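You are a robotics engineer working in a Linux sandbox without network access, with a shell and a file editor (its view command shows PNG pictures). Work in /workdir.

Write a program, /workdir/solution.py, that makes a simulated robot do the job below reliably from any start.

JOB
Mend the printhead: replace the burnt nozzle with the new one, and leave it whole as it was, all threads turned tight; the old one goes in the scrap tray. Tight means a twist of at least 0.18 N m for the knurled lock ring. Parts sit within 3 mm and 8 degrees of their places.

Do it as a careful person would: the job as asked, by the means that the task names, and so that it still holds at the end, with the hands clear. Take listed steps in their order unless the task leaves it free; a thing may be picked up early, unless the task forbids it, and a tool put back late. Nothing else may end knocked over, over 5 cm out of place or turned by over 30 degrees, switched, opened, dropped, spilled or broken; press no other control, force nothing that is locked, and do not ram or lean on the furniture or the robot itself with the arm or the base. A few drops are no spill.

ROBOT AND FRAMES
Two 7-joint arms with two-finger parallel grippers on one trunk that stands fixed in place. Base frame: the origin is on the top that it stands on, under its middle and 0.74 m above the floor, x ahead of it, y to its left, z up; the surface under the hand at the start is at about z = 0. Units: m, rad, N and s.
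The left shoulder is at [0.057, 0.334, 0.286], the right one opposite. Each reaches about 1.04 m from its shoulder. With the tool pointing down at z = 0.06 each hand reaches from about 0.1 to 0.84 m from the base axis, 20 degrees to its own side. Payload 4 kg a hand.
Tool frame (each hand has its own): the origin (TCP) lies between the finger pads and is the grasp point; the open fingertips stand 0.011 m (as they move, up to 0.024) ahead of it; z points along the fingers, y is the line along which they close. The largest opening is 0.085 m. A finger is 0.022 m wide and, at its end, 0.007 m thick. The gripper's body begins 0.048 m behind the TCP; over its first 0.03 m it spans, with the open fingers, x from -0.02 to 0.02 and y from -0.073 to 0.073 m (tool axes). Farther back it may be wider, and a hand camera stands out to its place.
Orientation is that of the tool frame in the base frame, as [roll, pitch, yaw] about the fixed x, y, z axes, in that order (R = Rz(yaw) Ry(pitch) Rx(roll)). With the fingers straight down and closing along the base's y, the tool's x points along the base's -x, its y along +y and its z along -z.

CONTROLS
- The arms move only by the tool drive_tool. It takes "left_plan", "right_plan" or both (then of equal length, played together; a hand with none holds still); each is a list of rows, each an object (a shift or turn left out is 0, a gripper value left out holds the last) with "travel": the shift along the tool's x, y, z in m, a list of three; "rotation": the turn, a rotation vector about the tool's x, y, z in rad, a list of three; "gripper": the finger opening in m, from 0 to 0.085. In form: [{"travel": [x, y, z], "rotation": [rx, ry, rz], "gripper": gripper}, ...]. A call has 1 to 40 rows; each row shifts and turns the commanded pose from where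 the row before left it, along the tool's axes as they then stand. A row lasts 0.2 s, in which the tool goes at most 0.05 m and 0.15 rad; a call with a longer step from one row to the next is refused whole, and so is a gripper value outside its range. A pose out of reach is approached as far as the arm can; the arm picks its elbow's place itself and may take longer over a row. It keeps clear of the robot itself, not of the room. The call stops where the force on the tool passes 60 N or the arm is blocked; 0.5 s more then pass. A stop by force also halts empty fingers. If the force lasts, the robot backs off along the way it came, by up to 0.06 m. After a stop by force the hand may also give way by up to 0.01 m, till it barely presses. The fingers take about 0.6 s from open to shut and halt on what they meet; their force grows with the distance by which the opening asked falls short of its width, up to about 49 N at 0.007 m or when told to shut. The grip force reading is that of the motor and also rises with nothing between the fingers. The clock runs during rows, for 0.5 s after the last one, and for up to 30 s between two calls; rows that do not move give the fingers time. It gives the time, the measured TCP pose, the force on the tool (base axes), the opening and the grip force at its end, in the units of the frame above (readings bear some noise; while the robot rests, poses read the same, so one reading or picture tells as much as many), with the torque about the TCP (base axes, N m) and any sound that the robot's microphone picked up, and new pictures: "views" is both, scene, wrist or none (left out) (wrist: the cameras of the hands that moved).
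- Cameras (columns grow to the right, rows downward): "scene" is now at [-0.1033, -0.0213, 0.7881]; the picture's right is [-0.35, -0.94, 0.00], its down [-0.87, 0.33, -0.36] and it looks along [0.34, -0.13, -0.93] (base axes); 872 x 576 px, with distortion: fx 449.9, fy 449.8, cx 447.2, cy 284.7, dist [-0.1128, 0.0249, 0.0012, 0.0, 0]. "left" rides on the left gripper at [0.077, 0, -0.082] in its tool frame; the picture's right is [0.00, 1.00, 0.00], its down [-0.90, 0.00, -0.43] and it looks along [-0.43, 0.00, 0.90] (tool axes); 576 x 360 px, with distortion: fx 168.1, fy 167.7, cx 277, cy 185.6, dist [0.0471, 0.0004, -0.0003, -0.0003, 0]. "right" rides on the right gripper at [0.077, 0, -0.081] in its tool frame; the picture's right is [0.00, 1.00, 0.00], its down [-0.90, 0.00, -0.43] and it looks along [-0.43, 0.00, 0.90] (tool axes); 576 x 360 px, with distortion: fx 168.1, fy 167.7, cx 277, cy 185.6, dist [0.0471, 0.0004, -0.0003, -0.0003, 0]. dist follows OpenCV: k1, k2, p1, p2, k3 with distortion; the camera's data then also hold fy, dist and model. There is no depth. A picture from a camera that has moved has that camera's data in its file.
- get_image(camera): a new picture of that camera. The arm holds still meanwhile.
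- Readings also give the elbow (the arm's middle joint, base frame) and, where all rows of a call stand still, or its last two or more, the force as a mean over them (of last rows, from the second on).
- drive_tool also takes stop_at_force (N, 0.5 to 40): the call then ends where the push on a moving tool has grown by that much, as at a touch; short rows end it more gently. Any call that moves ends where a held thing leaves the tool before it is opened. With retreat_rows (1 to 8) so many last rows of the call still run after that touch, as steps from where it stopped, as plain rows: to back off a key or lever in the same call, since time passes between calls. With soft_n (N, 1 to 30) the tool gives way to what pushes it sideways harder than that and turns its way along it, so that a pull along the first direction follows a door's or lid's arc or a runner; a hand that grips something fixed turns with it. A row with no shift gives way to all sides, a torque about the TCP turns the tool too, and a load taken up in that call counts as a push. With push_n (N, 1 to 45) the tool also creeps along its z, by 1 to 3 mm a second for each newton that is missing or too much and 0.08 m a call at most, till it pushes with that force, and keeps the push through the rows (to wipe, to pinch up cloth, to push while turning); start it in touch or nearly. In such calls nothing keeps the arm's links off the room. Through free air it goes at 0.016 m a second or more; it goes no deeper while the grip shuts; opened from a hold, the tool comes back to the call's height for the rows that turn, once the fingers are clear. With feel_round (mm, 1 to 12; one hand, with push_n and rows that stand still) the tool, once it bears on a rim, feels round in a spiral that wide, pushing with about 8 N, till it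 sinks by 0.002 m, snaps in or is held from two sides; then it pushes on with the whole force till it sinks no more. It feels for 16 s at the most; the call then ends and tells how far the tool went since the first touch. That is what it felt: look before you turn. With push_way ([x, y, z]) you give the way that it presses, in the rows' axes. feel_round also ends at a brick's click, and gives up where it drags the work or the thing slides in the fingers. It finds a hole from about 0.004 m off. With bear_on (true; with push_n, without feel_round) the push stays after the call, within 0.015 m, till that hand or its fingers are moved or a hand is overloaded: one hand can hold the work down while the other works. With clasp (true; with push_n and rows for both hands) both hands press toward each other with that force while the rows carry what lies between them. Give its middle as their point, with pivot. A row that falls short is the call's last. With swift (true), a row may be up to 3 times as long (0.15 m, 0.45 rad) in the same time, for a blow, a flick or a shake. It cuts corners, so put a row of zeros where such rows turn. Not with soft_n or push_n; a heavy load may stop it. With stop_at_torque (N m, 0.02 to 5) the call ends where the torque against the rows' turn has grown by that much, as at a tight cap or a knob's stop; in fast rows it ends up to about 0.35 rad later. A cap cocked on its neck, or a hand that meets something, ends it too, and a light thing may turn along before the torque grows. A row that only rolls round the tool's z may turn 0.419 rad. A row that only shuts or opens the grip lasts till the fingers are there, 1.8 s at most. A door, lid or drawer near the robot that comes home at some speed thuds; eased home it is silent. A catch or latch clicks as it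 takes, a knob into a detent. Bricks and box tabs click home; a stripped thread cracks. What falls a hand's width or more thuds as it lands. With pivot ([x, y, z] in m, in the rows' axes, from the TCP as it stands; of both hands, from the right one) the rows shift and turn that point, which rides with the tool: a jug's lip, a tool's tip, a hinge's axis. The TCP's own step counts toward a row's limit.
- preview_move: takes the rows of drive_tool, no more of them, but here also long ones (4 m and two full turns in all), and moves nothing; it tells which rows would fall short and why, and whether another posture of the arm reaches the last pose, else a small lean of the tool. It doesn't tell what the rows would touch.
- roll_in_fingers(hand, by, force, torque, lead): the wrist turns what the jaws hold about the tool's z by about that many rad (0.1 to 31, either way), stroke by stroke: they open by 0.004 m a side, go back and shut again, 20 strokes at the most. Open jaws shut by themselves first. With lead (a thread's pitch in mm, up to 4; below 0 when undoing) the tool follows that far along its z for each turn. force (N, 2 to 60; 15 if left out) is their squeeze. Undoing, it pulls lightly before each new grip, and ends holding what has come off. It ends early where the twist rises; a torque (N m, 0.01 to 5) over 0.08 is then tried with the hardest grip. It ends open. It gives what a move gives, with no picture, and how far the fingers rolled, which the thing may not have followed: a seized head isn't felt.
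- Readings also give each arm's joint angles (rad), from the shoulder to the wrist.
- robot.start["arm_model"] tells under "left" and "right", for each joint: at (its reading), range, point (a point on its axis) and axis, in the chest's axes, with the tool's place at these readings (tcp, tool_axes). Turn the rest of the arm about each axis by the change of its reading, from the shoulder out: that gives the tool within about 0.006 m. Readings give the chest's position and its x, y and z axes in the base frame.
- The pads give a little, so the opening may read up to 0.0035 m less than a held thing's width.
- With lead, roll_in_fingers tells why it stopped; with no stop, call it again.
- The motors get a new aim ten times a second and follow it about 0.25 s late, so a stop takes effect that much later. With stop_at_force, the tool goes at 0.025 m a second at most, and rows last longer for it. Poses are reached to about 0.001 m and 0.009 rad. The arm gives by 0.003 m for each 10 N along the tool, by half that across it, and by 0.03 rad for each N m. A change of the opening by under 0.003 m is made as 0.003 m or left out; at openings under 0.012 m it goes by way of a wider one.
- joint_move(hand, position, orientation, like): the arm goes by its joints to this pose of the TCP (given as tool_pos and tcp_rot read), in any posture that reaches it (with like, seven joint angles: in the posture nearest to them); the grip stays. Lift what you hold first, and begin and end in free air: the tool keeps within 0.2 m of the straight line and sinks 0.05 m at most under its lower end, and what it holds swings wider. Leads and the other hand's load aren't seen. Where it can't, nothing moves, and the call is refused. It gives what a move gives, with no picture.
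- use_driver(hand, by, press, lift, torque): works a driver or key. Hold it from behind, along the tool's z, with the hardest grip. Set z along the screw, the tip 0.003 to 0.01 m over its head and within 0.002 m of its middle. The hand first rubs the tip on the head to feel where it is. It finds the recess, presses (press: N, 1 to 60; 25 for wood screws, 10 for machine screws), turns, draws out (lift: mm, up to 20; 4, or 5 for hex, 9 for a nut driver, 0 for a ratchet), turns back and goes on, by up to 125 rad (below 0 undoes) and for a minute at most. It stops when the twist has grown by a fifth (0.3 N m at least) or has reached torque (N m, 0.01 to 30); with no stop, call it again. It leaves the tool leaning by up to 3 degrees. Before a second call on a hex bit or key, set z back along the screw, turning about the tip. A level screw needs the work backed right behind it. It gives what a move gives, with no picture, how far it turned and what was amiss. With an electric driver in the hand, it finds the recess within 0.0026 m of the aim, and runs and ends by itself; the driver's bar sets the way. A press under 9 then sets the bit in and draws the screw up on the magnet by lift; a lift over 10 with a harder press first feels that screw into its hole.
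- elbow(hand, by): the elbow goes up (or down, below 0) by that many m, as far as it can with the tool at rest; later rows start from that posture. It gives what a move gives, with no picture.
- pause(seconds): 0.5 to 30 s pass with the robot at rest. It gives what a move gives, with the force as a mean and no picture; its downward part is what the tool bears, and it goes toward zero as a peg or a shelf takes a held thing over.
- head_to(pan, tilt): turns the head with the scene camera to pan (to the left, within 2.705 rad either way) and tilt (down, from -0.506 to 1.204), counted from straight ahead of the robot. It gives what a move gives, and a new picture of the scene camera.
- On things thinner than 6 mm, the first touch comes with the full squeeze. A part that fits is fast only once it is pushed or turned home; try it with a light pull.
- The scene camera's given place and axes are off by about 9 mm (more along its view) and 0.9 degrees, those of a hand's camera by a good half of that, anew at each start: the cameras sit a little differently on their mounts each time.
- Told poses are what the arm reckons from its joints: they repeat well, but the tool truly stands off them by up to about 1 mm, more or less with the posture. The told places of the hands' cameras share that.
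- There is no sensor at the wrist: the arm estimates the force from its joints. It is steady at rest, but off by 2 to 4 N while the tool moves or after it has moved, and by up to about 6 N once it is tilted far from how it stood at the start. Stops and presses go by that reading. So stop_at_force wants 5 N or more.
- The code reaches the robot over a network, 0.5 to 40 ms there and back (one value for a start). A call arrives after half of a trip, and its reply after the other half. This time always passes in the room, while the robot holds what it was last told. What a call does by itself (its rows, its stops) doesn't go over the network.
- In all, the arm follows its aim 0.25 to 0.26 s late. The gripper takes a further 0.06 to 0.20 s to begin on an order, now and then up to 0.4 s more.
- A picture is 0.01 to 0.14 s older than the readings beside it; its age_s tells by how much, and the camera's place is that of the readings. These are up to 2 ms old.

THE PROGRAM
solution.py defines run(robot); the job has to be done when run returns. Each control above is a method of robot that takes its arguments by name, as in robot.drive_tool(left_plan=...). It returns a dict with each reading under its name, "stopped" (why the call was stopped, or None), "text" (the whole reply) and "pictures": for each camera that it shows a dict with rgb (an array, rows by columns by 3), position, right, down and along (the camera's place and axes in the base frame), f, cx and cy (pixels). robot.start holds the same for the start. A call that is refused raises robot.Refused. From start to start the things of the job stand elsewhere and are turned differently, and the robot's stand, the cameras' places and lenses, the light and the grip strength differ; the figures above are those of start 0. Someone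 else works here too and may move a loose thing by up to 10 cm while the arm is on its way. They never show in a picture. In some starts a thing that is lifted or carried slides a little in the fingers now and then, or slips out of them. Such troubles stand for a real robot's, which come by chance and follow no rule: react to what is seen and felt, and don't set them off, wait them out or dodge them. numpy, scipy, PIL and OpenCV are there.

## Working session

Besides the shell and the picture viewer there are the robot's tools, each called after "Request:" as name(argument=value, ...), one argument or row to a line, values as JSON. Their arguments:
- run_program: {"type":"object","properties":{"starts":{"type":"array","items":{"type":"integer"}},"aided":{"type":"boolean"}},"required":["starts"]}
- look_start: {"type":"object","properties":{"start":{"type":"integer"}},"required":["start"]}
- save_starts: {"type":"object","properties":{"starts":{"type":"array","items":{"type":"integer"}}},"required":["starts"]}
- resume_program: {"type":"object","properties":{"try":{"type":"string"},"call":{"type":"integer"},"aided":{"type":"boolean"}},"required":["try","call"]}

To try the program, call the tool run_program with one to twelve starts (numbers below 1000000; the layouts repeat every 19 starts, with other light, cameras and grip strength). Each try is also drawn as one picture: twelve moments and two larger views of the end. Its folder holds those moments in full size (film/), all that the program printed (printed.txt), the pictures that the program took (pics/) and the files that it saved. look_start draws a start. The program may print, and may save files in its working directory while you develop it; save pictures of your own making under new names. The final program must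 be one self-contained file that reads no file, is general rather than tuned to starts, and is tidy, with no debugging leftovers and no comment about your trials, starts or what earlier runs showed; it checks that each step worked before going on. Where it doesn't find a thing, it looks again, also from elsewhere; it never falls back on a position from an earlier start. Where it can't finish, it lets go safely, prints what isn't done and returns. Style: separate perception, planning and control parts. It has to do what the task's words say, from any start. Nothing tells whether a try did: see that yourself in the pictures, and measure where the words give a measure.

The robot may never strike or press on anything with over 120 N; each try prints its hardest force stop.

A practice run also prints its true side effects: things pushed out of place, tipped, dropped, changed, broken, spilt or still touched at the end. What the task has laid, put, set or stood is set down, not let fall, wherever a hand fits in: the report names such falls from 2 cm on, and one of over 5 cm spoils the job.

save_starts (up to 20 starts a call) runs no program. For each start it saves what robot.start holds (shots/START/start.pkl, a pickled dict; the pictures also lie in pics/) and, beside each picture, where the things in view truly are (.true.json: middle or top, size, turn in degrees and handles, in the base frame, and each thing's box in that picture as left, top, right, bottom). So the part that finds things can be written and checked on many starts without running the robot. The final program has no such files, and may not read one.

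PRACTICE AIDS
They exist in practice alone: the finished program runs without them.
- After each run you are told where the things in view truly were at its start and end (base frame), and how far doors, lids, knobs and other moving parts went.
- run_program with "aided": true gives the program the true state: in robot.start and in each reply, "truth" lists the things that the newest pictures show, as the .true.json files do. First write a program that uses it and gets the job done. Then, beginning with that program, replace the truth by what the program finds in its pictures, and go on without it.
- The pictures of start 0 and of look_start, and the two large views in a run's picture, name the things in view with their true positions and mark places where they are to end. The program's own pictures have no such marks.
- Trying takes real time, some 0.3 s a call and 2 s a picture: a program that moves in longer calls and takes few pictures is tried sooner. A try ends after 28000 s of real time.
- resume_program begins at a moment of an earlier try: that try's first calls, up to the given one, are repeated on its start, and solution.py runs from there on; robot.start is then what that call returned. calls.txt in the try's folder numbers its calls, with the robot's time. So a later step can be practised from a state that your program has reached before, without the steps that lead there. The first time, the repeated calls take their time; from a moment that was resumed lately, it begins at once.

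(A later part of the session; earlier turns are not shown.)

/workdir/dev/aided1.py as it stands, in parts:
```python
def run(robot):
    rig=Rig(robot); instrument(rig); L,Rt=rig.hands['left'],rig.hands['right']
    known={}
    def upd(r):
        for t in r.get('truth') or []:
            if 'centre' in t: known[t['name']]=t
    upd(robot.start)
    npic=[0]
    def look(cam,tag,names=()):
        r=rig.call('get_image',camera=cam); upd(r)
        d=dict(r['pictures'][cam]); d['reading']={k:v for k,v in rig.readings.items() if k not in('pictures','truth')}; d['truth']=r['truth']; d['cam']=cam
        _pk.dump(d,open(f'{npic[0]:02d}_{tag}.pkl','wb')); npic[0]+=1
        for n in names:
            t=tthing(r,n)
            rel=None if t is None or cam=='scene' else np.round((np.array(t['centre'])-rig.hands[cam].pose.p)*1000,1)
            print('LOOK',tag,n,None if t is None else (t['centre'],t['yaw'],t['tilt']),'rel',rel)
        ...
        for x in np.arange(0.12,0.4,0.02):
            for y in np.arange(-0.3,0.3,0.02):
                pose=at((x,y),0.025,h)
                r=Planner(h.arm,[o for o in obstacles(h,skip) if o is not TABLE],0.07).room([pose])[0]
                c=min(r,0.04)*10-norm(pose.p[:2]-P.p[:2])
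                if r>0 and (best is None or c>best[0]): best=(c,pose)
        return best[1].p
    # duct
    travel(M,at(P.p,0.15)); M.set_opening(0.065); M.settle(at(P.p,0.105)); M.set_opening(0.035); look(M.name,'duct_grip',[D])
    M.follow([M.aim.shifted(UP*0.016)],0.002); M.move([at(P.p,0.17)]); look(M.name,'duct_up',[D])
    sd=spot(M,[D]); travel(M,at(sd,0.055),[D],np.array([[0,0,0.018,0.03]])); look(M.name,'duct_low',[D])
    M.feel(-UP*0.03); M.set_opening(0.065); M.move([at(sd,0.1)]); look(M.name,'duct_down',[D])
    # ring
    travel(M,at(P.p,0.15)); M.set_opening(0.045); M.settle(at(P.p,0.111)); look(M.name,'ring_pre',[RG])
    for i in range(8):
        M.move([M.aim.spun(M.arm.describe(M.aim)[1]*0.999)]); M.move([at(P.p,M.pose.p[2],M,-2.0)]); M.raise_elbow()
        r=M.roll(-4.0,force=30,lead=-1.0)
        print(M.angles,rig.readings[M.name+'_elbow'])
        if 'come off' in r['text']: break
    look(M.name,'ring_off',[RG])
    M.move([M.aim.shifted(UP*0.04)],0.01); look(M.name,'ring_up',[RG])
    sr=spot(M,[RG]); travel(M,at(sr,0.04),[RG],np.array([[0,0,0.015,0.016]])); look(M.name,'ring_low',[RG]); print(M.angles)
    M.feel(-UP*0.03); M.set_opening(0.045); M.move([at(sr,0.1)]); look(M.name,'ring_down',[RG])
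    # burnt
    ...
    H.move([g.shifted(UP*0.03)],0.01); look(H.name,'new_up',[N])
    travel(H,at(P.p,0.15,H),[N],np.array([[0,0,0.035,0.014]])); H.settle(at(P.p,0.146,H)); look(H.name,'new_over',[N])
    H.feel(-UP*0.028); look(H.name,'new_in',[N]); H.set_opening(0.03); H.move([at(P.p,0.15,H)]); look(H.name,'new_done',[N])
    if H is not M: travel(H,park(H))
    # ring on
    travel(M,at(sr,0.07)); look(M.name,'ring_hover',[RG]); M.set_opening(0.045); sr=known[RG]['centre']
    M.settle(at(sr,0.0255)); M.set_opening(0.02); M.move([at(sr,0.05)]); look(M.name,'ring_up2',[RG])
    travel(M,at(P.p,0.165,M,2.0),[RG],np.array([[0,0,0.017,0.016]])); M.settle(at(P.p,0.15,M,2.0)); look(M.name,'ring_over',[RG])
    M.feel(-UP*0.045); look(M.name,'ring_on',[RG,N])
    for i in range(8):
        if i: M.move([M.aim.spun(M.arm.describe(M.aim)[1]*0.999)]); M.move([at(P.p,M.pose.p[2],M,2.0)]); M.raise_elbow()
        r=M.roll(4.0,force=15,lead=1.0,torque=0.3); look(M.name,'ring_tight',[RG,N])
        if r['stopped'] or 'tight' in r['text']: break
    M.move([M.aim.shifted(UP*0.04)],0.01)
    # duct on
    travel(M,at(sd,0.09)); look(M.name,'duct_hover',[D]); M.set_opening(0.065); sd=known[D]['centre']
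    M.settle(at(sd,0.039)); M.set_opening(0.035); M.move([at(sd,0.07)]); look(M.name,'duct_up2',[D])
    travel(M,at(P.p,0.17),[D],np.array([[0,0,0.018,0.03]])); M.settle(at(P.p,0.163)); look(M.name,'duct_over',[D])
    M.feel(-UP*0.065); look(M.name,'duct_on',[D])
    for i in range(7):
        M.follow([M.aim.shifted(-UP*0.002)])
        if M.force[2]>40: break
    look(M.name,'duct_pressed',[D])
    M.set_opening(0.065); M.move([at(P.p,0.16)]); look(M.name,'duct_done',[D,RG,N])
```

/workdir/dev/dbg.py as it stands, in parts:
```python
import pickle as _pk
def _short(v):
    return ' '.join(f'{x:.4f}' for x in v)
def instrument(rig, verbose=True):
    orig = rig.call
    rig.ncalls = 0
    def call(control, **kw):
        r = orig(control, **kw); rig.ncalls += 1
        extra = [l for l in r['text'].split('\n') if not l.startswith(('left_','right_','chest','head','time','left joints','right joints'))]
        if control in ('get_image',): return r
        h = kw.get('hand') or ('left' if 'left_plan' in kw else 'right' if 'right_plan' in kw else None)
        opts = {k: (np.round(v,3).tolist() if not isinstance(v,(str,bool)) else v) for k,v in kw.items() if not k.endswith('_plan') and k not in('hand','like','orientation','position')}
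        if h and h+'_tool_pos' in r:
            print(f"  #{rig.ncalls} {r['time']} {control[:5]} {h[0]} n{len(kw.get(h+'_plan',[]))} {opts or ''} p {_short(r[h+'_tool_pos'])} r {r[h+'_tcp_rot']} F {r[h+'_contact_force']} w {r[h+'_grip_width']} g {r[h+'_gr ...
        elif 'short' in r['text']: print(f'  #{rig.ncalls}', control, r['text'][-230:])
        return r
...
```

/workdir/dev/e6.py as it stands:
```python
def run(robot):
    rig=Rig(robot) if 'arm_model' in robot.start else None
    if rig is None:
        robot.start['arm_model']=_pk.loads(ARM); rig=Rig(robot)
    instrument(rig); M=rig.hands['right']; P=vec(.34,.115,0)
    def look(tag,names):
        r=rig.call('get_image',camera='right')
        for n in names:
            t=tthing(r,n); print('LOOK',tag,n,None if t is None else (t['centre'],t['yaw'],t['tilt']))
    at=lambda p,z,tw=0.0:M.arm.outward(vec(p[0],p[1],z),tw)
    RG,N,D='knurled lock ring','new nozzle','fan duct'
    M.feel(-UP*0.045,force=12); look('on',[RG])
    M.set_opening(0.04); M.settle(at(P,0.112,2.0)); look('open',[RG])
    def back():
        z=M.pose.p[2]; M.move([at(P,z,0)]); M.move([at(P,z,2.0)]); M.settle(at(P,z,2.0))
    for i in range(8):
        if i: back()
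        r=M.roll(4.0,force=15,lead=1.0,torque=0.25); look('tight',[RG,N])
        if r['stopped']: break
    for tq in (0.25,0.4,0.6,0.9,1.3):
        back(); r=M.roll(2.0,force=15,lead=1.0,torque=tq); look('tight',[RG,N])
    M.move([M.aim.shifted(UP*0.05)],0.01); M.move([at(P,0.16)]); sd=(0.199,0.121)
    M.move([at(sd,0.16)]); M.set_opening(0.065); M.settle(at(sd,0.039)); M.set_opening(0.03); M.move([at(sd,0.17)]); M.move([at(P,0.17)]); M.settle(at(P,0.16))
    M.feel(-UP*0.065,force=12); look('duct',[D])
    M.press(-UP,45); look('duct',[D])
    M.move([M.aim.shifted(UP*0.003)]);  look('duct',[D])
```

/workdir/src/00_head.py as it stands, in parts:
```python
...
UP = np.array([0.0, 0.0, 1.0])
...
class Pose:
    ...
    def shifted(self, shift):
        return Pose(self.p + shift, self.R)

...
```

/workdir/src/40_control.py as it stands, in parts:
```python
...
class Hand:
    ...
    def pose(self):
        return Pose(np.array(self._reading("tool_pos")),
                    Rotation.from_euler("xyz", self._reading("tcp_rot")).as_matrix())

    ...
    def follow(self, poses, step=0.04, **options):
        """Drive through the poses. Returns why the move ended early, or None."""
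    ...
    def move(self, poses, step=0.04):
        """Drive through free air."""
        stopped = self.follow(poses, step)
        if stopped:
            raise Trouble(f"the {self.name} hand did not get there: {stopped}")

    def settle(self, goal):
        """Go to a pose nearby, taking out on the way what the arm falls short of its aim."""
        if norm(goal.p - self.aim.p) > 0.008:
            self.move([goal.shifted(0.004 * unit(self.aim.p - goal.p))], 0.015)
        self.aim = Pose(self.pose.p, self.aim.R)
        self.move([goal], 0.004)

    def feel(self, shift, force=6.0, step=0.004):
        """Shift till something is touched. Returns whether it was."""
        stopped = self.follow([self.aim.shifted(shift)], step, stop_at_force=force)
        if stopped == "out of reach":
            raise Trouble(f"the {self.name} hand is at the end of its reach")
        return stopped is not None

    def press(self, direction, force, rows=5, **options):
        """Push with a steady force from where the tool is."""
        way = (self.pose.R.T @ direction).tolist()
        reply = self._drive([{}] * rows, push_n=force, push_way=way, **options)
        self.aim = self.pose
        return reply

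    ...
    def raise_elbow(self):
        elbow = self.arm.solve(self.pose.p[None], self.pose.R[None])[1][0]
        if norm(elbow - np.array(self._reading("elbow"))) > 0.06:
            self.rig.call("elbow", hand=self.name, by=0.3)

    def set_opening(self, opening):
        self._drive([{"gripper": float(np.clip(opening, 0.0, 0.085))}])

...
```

```bash
cd /workdir; grep -E "roll_|LOOK (on|open|tight knurl)|stop_at" runs/010_start1/printed.txt | sed -E "s/stopped in row.*//; s/'force': //; s/knurled lock //; s/roll_ r n0//" | cut -c1-330
```

```text
  #1 238.6 drive r n12 {'stop_at_force': 12} p 0.3410 0.1154 0.1290 r [3.14, 0.005, 3.004] F [0.3, 0.9, -0.3] w 0.0288 g 38.8 q7 1.796 ["
LOOK on ring ([0.34, 0.116, 0.109], -23.0, 1)
LOOK open ring ([0.34, 0.115, 0.097], -23.0, 0)
  #7 251.6  {'by': 4.0, 15, 'lead': 1.0, 'torque': 0.25} p 0.3418 0.1135 0.1113 r [3.142, 0.0, -0.988] F [-1.8, 0.0, 0.9] w 0.0441 g 0.2 q7 -1.709 ['fingers rolled: 3.997', 'strokes: 2']
LOOK tight ring ([0.34, 0.115, 0.097], 107.0, 0)
  #12 269.8  {'by': 4.0, 15, 'lead': 1.0, 'torque': 0.25} p 0.3416 0.1139 0.1106 r [3.14, 0.0, -0.986] F [-1.7, 1.7, 0.3] w 0.0444 g 0.0 q7 -1.77 ['fingers rolled: 3.997', 'strokes: 2']
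LOOK tight ring ([0.34, 0.115, 0.096], -122.0, 0)
  #17 287.9  {'by': 4.0, 15, 'lead': 1.0, 'torque': 0.25} p 0.3420 0.1137 0.1102 r [3.14, 0.0, -0.993] F [-0.4, 0.4, 0.1] w 0.0444 g 0.0 q7 -1.782 ['fingers rolled: 3.997', 'strokes: 2']
LOOK tight ring ([0.34, 0.115, 0.095], 9.0, 0)
  #22 306.1  {'by': 4.0, 15, 'lead': 1.0, 'torque': 0.25} p 0.3413 0.1143 0.1098 r [-3.141, 0.0, -0.991] F [-0.6, 0.9, -1.0] w 0.0441 g 0.1 q7 -1.787 ['fingers rolled: 3.997', 'strokes: 2']
LOOK tight ring ([0.34, 0.115, 0.095], 139.0, 0)
  #27 330.8  {'by': 4.0, 15, 'lead': 1.0, 'torque': 0.25} p 0.3409 0.1146 0.1092 r [-3.139, 0.004, 1.119] F [-0.2, 0.9, 0.7] w 0.0447 g 0.2 q7 -0.038 ['fingers rolled: 2.513', 'strokes: 3', 'stopped: the twist at the wrist rose to the torque asked for']
LOOK tight ring ([0.34, 0.115, 0.094], -23.0, 0)
  #32 347.6  {'by': 2.0, 15, 'lead': 1.0, 'torque': 0.25} p 0.3403 0.1150 0.1080 r [-3.141, 0.0, 2.944] F [0.1, 0.4, 0.0] w 0.0441 g 0.1 q7 1.487 ['fingers rolled: 0.035', 'strokes: 2', 'stopped: the twist at the wrist rose to the torque asked for']
LOOK tight ring ([0.34, 0.115, 0.094], -24.0, 0)
  #37 367.1  {'by': 2.0, 15, 'lead': 1.0, 'torque': 0.4} p 0.3395 0.1152 0.1080 r [3.139, -0.002, 2.944] F [-0.2, 0.6, -0.4] w 0.0441 g 0.2 q7 1.489 ['fingers rolled: 0.035', 'strokes: 2', 'stopped: the twist at the wrist rose to the torque asked for']
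LOOK tight ring ([0.34, 0.115, 0.094], -24.0, 0)
  #42 386.5  {'by': 2.0, 15, 'lead': 1.0, 'torque': 0.6} p 0.3399 0.1152 0.1079 r [3.141, 0.001, 2.891] F [-1.1, 1.8, -0.4] w 0.0432 g 0.0 q7 1.44 ['fingers rolled: 0.035', 'strokes: 2', 'stopped: the twist at the wrist rose to the torque asked for']
LOOK tight ring ([0.34, 0.115, 0.094], -24.0, 0)
  #47 404.0  {'by': 2.0, 15, 'lead': 1.0, 'torque': 0.9} p 0.3416 0.1162 0.1075 r [-3.138, 0.002, 1.007] F [0.4, 1.3, -1.2] w 0.0432 g 0.0 q7 -0.127 ['fingers rolled: 2.007', 'strokes: 2']
LOOK tight ring ([0.34, 0.115, 0.094], -24.0, 0)
  #52 418.2  {'by': 2.0, 15, 'lead': 1.0, 'torque': 1.3} p 0.3413 0.1154 0.1074 r [3.138, 0.001, 1.011] F [0.1, 2.4, 1.4] w 0.0432 g 0.1 q7 -0.129 ['fingers rolled: 2.007', 'strokes: 2']
LOOK tight ring ([0.34, 0.115, 0.094], -24.0, 0)
  #65 435.9 drive r n17 {'stop_at_force': 12} p 0.3405 0.1150 0.1062 r [3.138, -0.003, 1.012] F [-0.4, 1.4, 0.7] w 0.0453 g 48.0 q7 -0.136 ["
```

```bash
cd /workdir; python3 - <<'E'
s=open('dev/dbg.py').read()
s=s.replace("import pickle as _pk\n","import pickle as _pk\n_LOG=open('log.txt','w')\ndef log(*a):\n    print(*a,file=_LOG,flush=True)\n").replace("print(f\"  #","log(f\"  #").replace("print(f'  #","log(f'  #")
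s=s.replace("str(extra)[:330] if extra else ''","str([e.replace('the force on the tool changed by as much as was asked','TOUCH').split('; the commanded')[0] for e in extra])[:300] if extra else ''")
open('dev/dbg.py','w').write(s)
s=open('dev/aided1.py').read()
s=s.replace("print(","log(")
s=s.replace("def run(robot):","def run(robot):\n    try: run1(robot)\n    except Exception as e:\n        import traceback; log(traceback.format_exc()); print('EXC',repr(e)[:150])\ndef run1(robot):")
s=s.replace("M.feel(-UP*0.045); look(M.name,'ring_on',[RG,N])","""M.feel(-UP*0.045,10); look(M.name,'ring_on',[RG,N])
    if M.pose.p[2]>0.121: M.press(-UP,10,feel_round=3); look(M.name,'ring_felt',[RG,N])
    M.set_opening(0.04); M.settle(at(P.p,0.1125,M,2.0))""")
s=s.replace("force=15,lead=1.0,torque=0.3","force=15,lead=1.0,torque=0.4")
s=s.replace("M.move([at(P.p,M.pose.p[2],M,2.0)]); M.raise_elbow()","M.move([at(P.p,M.pose.p[2],M,2.0)]); M.settle(M.aim)")
s=s.replace("M.move([at(P.p,M.pose.p[2],M,-2.0)]); M.raise_elbow()","M.move([at(P.p,M.pose.p[2],M,-2.0)]); M.settle(M.aim)")
a=s.index("    M.feel(-UP*0.065)")
s=s[:a]+"""    M.feel(-UP*0.065,10); look(M.name,'duct_on',[D])
    M.set_opening(0.065); M.move([at(P.p,0.14)]); M.set_opening(0.024); M.feel(-UP*0.015,8); M.press(-UP,45,rows=8)
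    M.move([at(P.p,0.16)]); look(M.name,'duct_done',[D,RG,N])
"""
s=s.replace("M.set_opening(0.035); look(M.name,'duct_grip'","M.set_opening(0.03); look(M.name,'duct_grip'").replace("M.follow([M.aim.shifted(UP*0.016)],0.002)","[M.follow([M.aim.shifted(UP*0.003)],0.002) for k in range(6)]")
open('dev/aided1.py','w').write(s)
E
cat src/00_head.py src/30_planning.py src/40_control.py dev/dbg.py dev/aided1.py > solution.py
```

```text
(no output)
```

Request:
run_program(
  starts=[0,4,5,6,8,10,14,15],
  aided=true,
)

```text
start 0: the program ran to its end; ended at 362 s after 156 calls; force stops 0; side effects: none; picture: runs/011_start0/film.png
truly, at the start (base frame, m): new nozzle middle [0.158, 0.051, 0.023], turned -156.0 degrees; fan duct middle [0.29, 0.065, 0.087], turned -90.0 degrees; burnt nozzle middle [0.29, 0.065, 0.097], turned -90.0 degrees; scrap tray top [0.29, -0.175, 0.004], turned -90.0 degrees; nozzle holder middle [0.27, 0.255, 0.014], turned -90.0 degrees; scrap tray middle [0.29, -0.175, 0.013], turned -90.0 degrees; printhead leaflet middle [0.622, -0.008, 0.133], turned -90.0 degrees
truly, at the end (base frame, m): new nozzle middle [0.29, 0.065, 0.097], turned -133.0 degrees; knurled lock ring middle [0.29, 0.065, 0.094], turned -33.0 degrees; fan duct middle [0.29, 0.065, 0.087], turned -87.0 degrees; burnt nozzle middle [0.29, -0.175, 0.027], turned -103.0 degrees; scrap tray top [0.29, -0.175, 0.004], turned -90.0 degrees; nozzle holder middle [0.27, 0.255, 0.014], turned -90.0 degrees; scrap tray middle [0.29, -0.175, 0.013], turned -90.0 degrees; printhead leaflet middle [0.622, -0.008, 0.133], turned -90.0 degrees
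EXC Trouble('the right hand did not get there: stopped in row 1 (right hand): the held thing left the tool; the commanded pose is now the measured one')

start 4: the program ran to its end; ended at 367 s after 156 calls; force stops 0; side effects: none; picture: runs/011_start4/film.png
truly, at the start (base frame, m): new nozzle middle [0.281, -0.077, 0.023], turned -176.0 degrees; knurled lock ring middle [0.24, 0.065, 0.094], turned -90.0 degrees; fan duct middle [0.24, 0.065, 0.087], turned -90.0 degrees; burnt nozzle middle [0.24, 0.065, 0.097], turned -90.0 degrees; scrap tray top [0.24, -0.175, 0.004], turned -90.0 degrees; printhead leaflet middle [0.489, -0.027, 0.133], turned -82.0 degrees; scrap tray middle [0.24, -0.175, 0.013], turned -90.0 degrees; nozzle holder middle [0.22, 0.255, 0.014], turned -90.0 degrees
truly, at the end (base frame, m): new nozzle middle [0.24, 0.065, 0.097], turned -170.0 degrees; knurled lock ring middle [0.24, 0.065, 0.094], turned -27.0 degrees; fan duct middle [0.24, 0.065, 0.087], turned -89.0 degrees; burnt nozzle middle [0.24, -0.174, 0.027], turned -104.0 degrees; scrap tray top [0.24, -0.175, 0.004], turned -90.0 degrees; nozzle holder middle [0.22, 0.255, 0.014], turned -90.0 degrees; printhead leaflet middle [0.489, -0.027, 0.133], turned -82.0 degrees; scrap tray middle [0.24, -0.175, 0.013], turned -90.0 degrees
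EXC Trouble('the right hand did not get there: stopped in row 1 (right hand): the held thing left the tool; the commanded pose is now the measured one')

start 5: the program ran to its end; ended at 349 s after 152 calls; force stops 0; side effects: none; picture: runs/011_start5/film.png
truly, at the start (base frame, m): new nozzle middle [0.115, 0.053, 0.023], turned 105.0 degrees; fan duct middle [0.29, -0.085, 0.087], turned -90.0 degrees; burnt nozzle middle [0.29, -0.085, 0.097], turned -90.0 degrees; scrap tray top [0.29, -0.325, 0.004], turned -90.0 degrees; printhead leaflet middle [0.511, -0.163, 0.133], turned -87.0 degrees; scrap tray middle [0.29, -0.325, 0.013], turned -90.0 degrees; nozzle holder middle [0.27, 0.105, 0.014], turned -90.0 degrees
truly, at the end (base frame, m): new nozzle middle [0.29, -0.085, 0.097], turned 123.0 degrees; knurled lock ring middle [0.29, -0.085, 0.094], turned -34.0 degrees; fan duct middle [0.29, -0.085, 0.087], turned -94.0 degrees; burnt nozzle middle [0.29, -0.325, 0.027], turned -101.0 degrees; scrap tray top [0.29, -0.325, 0.004], turned -90.0 degrees; nozzle holder middle [0.27, 0.105, 0.014], turned -90.0 degrees; printhead leaflet middle [0.511, -0.163, 0.133], turned -87.0 degrees; scrap tray middle [0.29, -0.325, 0.013], turned -90.0 degrees
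EXC Trouble('the left hand did not get there: stopped in row 1 (left hand): the held thing left the tool; the commanded pose is now the measured one')

start 6: the program ran to its end; ended at 269 s after 131 calls; force stops 0; side effects: none; picture: runs/011_start6/film.png
truly, at the start (base frame, m): new nozzle middle [0.249, 0.063, 0.023], turned -51.0 degrees; fan duct middle [0.29, -0.035, 0.087], turned -90.0 degrees; burnt nozzle middle [0.29, -0.035, 0.097], turned -90.0 degrees; scrap tray top [0.29, -0.275, 0.004], turned -90.0 degrees; printhead leaflet middle [0.52, -0.037, 0.133], turned -105.0 degrees; scrap tray middle [0.29, -0.275, 0.013], turned -90.0 degrees; nozzle holder middle [0.27, 0.155, 0.014], turned -90.0 degrees
truly, at the end (base frame, m): new nozzle middle [0.29, -0.035, 0.097], turned -53.0 degrees; knurled lock ring middle [0.189, -0.066, 0.007], turned -156.0 degrees; fan duct middle [0.29, -0.035, 0.087], turned -90.0 degrees; burnt nozzle middle [0.291, -0.274, 0.027], turned -101.0 degrees; scrap tray top [0.29, -0.275, 0.004], turned -90.0 degrees; nozzle holder middle [0.27, 0.155, 0.014], turned -90.0 degrees; printhead leaflet middle [0.52, -0.037, 0.133], turned -105.0 degrees; scrap tray middle [0.29, -0.275, 0.013], turned -90.0 degrees
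EXC Trouble('the left hand did not get there: stopped in row 1 (left hand): the held thing left the tool; the commanded pose is now the measured one')

start 8: the program ran to its end; ended at 169 s after 64 calls; force stops 0; side effects: none; picture: runs/011_start8/film.png
truly, at the start (base frame, m): new nozzle middle [0.124, -0.028, 0.023], turned -147.0 degrees; knurled lock ring middle [0.29, -0.035, 0.094], turned -90.0 degrees; fan duct middle [0.29, -0.035, 0.087], turned -90.0 degrees; burnt nozzle middle [0.29, -0.035, 0.097], turned -90.0 degrees; scrap tray top [0.29, -0.275, 0.004], turned -90.0 degrees; printhead leaflet middle [0.555, 0.033, 0.133], turned -87.0 degrees; scrap tray middle [0.29, -0.275, 0.013], turned -90.0 degrees; nozzle holder middle [0.27, 0.155, 0.014], turned -90.0 degrees
truly, at the end (base frame, m): new nozzle middle [0.124, -0.028, 0.023], turned -147.0 degrees; knurled lock ring middle [0.18, 0.061, 0.007], turned -152.0 degrees; fan duct middle [0.36, -0.14, 0.021], turned -90.0 degrees; burnt nozzle middle [0.29, -0.035, 0.097], turned -95.0 degrees; scrap tray top [0.29, -0.275, 0.004], turned -90.0 degrees; nozzle holder middle [0.27, 0.155, 0.014], turned -90.0 degrees; printhead leaflet middle [0.555, 0.033, 0.133], turned -87.0 degrees; scrap tray middle [0.29, -0.275, 0.013], turned -90.0 degrees
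EXC Trouble('the left hand did not get there: stopped in row 4 (left hand): the held thing left the tool; the commanded pose is now the measured one')

start 10: the program ran to its end; ended at 342 s after 151 calls; force stops 0; side effects: none; picture: runs/011_start10/film.png
truly, at the start (base frame, m): new nozzle middle [0.275, -0.133, 0.023], turned 106.0 degrees; knurled lock ring middle [0.34, -0.035, 0.094], turned -90.0 degrees; fan duct middle [0.34, -0.035, 0.087], turned -90.0 degrees; burnt nozzle middle [0.34, -0.035, 0.097], turned -90.0 degrees; scrap tray top [0.34, -0.275, 0.004], turned -90.0 degrees; printhead leaflet middle [0.575, 0.076, 0.133], turned -89.0 degrees; scrap tray middle [0.34, -0.275, 0.013], turned -90.0 degrees; nozzle holder middle [0.32, 0.155, 0.014], turned -90.0 degrees
truly, at the end (base frame, m): new nozzle middle [0.34, -0.035, 0.097], turned 116.0 degrees; knurled lock ring middle [0.34, -0.035, 0.094], turned -25.0 degrees; fan duct middle [0.34, -0.035, 0.087], turned -89.0 degrees; burnt nozzle middle [0.34, -0.275, 0.027], turned -102.0 degrees; scrap tray top [0.34, -0.275, 0.004], turned -90.0 degrees; nozzle holder middle [0.32, 0.155, 0.014], turned -90.0 degrees; printhead leaflet middle [0.575, 0.076, 0.133], turned -89.0 degrees; scrap tray middle [0.34, -0.275, 0.013], turned -90.0 degrees
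EXC Trouble('the left hand did not get there: stopped in row 1 (left hand): the held thing left the tool; the commanded pose is now the measured one')

start 14: the program ran to its end; ended at 357 s after 156 calls; force stops 0; side effects: none; picture: runs/011_start14/film.png
truly, at the start (base frame, m): new nozzle middle [0.212, 0.037, 0.023], turned -73.0 degrees; fan duct middle [0.34, 0.015, 0.087], turned -90.0 degrees; burnt nozzle middle [0.34, 0.015, 0.097], turned -90.0 degrees; scrap tray top [0.34, -0.225, 0.004], turned -90.0 degrees; printhead leaflet middle [0.592, -0.051, 0.133], turned -100.0 degrees; scrap tray middle [0.34, -0.225, 0.013], turned -90.0 degrees; nozzle holder middle [0.32, 0.205, 0.014], turned -90.0 degrees
truly, at the end (base frame, m): new nozzle middle [0.34, 0.015, 0.097], turned -59.0 degrees; knurled lock ring middle [0.34, 0.015, 0.094], turned -24.0 degrees; fan duct middle [0.34, 0.015, 0.087], turned -90.0 degrees; burnt nozzle middle [0.34, -0.226, 0.027], turned -102.0 degrees; scrap tray top [0.34, -0.225, 0.004], turned -90.0 degrees; nozzle holder middle [0.32, 0.205, 0.014], turned -90.0 degrees; printhead leaflet middle [0.592, -0.051, 0.133], turned -100.0 degrees; scrap tray middle [0.34, -0.225, 0.013], turned -90.0 degrees

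start 15: the program ran to its end; ended at 347 s after 152 calls; force stops 0; side effects: none; picture: runs/011_start15/film.png
truly, at the start (base frame, m): new nozzle middle [0.339, -0.014, 0.023], turned 85.0 degrees; knurled lock ring middle [0.24, -0.085, 0.094], turned -90.0 degrees; fan duct middle [0.24, -0.085, 0.087], turned -90.0 degrees; burnt nozzle middle [0.24, -0.085, 0.097], turned -90.0 degrees; scrap tray top [0.24, -0.325, 0.004], turned -90.0 degrees; printhead leaflet middle [0.5, -0.206, 0.133], turned -95.0 degrees; scrap tray middle [0.24, -0.325, 0.013], turned -90.0 degrees; nozzle holder middle [0.22, 0.105, 0.014], turned -90.0 degrees
truly, at the end (base frame, m): new nozzle middle [0.24, -0.085, 0.097], turned 69.0 degrees; knurled lock ring middle [0.24, -0.085, 0.094], turned -26.0 degrees; fan duct middle [0.24, -0.085, 0.087], turned -95.0 degrees; burnt nozzle middle [0.24, -0.325, 0.027], turned -98.0 degrees; scrap tray top [0.24, -0.325, 0.004], turned -90.0 degrees; nozzle holder middle [0.22, 0.105, 0.014], turned -90.0 degrees; scrap tray middle [0.24, -0.325, 0.013], turned -90.0 degrees; printhead leaflet middle [0.5, -0.206, 0.133], turned -95.0 degrees
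```

```bash
cd /workdir; cat > dev/sum1.py <<'E'
import sys,re,glob
for d in sorted(glob.glob(sys.argv[1]),key=lambda s:int(s.split('start')[1])):
    L=open(d+'/log.txt').read().split('\n'); out=[]
    for l in L:
        m=re.match(r'LOOK (\w+) .*\), (-?[\d.]+), (\d+)\) rel \[(.*)\]',l.replace('], ','), '))
        if m and re.match(r'.*(grip|_up|low|over|off)',m.group(1)) and 'scrap' not in l:
            out.append(f"{m.group(1)}:{','.join(str(round(float(x))) for x in m.group(4).split())}"+(f't{m.group(3)}' if int(m.group(3))>1 else ''))
    print(d,' '.join(out))
    prev=None
    for l in L:
        if 'heard' in l or 'left the' in l or 'feel_round' in l:
            f=lambda x:re.search(r'p (\S+ \S+ \S+) .*F (\[.*?\]) w (\S+)',x).groups()
            print('    ',l.split()[0],f(l)[0],f(l)[1],f(l)[2],'prevF',f(prev)[1],l[l.index('q7')+8:][:150])
        if ' F [' in l: prev=l
E
python3 dev/sum1.py 'runs/011_*'
```

```text
runs/011_start0 duct_grip:0,0,-18 duct_up:0,0,-18 duct_low:0,-1,-16 ring_off:-1,-1,-19 ring_up:0,-1,-19 ring_low:0,-1,-18 burnt_grip:0,0,-26 burnt_up:0,0,-27 burnt_low:-1,0,-26 new_hover:1,0,-66 new_grip:0,1,-26 new_up:0,0,-27 new_over:0,0,-26 ring_hover:1,-1,-60 ring_up2:0,0,-19 ring_over:-1,-1,-19 duct_hover:0,0,-68 duct_up2:1,1,-19 duct_over:0,0,-18
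     #14 0.2901 0.0651 0.1178 [1.4, 0.8, -0.2] 0.0455 prevF [2.3, 5.2, -21.7] 2 ['heard: pop']
     #155 0.2900 0.0653 0.1327 [-6.3, -11.4, 44.1] 0.022 prevF [1.3, 0.0, 1.1] 1 ['heard: snap']
     #156 0.2904 0.0647 0.1374 [0.8, 0.5, -0.4] 0.0239 prevF [-6.3, -11.4, 44.1] 2 ['stopped in row 1 (right hand): the held thing left the tool']Traceback (most recent call last):
  File "/workdir/dev/sum1.py", line 13, in <module>
    print('    ',l.split()[0],f(l)[0],f(l)[1],f(l)[2],'prevF',f(prev)[1],l[l.index('q7')+8:][:150])
                              ~^^^
  File "/workdir/dev/sum1.py", line 12, in <lambda>
    f=lambda x:re.search(r'p (\S+ \S+ \S+) .*F (\[.*?\]) w (\S+)',x).groups()
               ^^^^^^^^^^^^^^^^^^^^^^^^^^^^^^^^^^^^^^^^^^^^^^^^^^^^^^^^^^^^
AttributeError: 'NoneType' object has no attribute 'groups'
```

```bash
cd /workdir && ls && cat src/00_head.py
```

```text
dev
lib_dev.py
mont.py
pics
runs
shots
solution.py
src
start0
"""Replace the burnt nozzle of the printhead.

The fan duct is pulled off and the lock ring unscrewed, the burnt nozzle is laid
in the scrap tray, the new one is put in the socket, and ring and duct go back on.

Parts of this file: geometry, what the things look like, perception (pictures in,
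poses out), planning (poses in, paths out), control (the robot's calls) and the job.
"""
import itertools
import math
from dataclasses import dataclass, field

import cv2
import numpy as np
from scipy.optimize import least_squares
from scipy.spatial.transform import Rotation

HANDS = ("left", "right")


class Trouble(Exception):
    """A step did not work."""


# ============================================================================
# Geometry
# ============================================================================

UP = np.array([0.0, 0.0, 1.0])
FINGERS_DOWN = np.diag([-1.0, 1.0, -1.0])


def vec(*values):
    return np.array(values, float)


def norm(v):
    return float(np.linalg.norm(v))


def unit(v):
    return v / (np.linalg.norm(v, axis=-1, keepdims=True) + 1e-12)


def wrap(angle):
    return (angle + np.pi) % (2 * np.pi) - np.pi


def turn(rotation_vector):
    return Rotation.from_rotvec(rotation_vector).as_matrix()


def turn_vector(matrix):
    return Rotation.from_matrix(matrix).as_rotvec()


def about_z(angle):
    return turn(vec(0, 0, angle))


def about_y(angle):
    return turn(vec(0, angle, 0))


def angle_between(a, b):
    return math.atan2(norm(np.cross(a, b)), float(a @ b))


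def swing(a, b):
    """The shortest turn from direction a to direction b, as a rotation vector."""
    normal = np.cross(a, b)
    if norm(normal) < 1e-9:
        normal = np.cross(a, vec(0.6, 0.8, 0.0))
    return unit(normal) * angle_between(a, b)


@dataclass
class Pose:
    """A frame: its origin p and its axes R (columns)."""
    p: np.ndarray
    R: np.ndarray = field(default_factory=lambda: np.eye(3))

    @property
    def axis(self):
        return self.R[:, 2]

    @property
    def tilt(self):
        return angle_between(self.axis, UP)

    def __matmul__(self, other):
        return Pose(self.p + self.R @ other.p, self.R @ other.R)

    def inverse(self):
        return Pose(-self.R.T @ self.p, self.R.T)

    def apply(self, points):
        return np.asarray(points) @ self.R.T + self.p

    def shifted(self, shift):
        return Pose(self.p + shift, self.R)

    def spun(self, angle):
        return Pose(self.p, self.R @ about_z(angle))


def along(foot, axis):
    """The pose of a round thing from its foot and its axis."""
    return Pose(np.asarray(foot, float), turn(swing(UP, unit(np.asarray(axis, float)))))


def hand_pose(position, yaw, lean=0.0):
    """Fingers down, turned by yaw and leant about their closing line."""
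    return Pose(np.asarray(position, float), about_z(yaw) @ FINGERS_DOWN @ about_y(lean))


@dataclass
class Box:
    pose: Pose
    half: np.ndarray

    def distance(self, points):
        excess = np.abs((points - self.pose.p) @ self.pose.R) - self.half
        return np.linalg.norm(np.maximum(excess, 0), axis=-1) + np.minimum(excess.max(-1), 0)


@dataclass
class Cylinder:
    """From its pose's origin along its axis."""
    pose: Pose
    radius: float
    length: float

    def distance(self, points):
        local = (points - self.pose.p) @ self.pose.R
        excess = np.stack([np.hypot(local[..., 0], local[..., 1]) - self.radius,
                           np.abs(local[..., 2] - self.length / 2) - self.length / 2], -1)
        return np.linalg.norm(np.maximum(excess, 0), axis=-1) + np.minimum(excess.max(-1), 0)


def block(pose, low, high):
    """The box between two corners given in a frame."""
    low, high = np.asarray(low, float), np.asarray(high, float)
    return Box(Pose(pose.apply((low + high) / 2), pose.R), (high - low) / 2)
```

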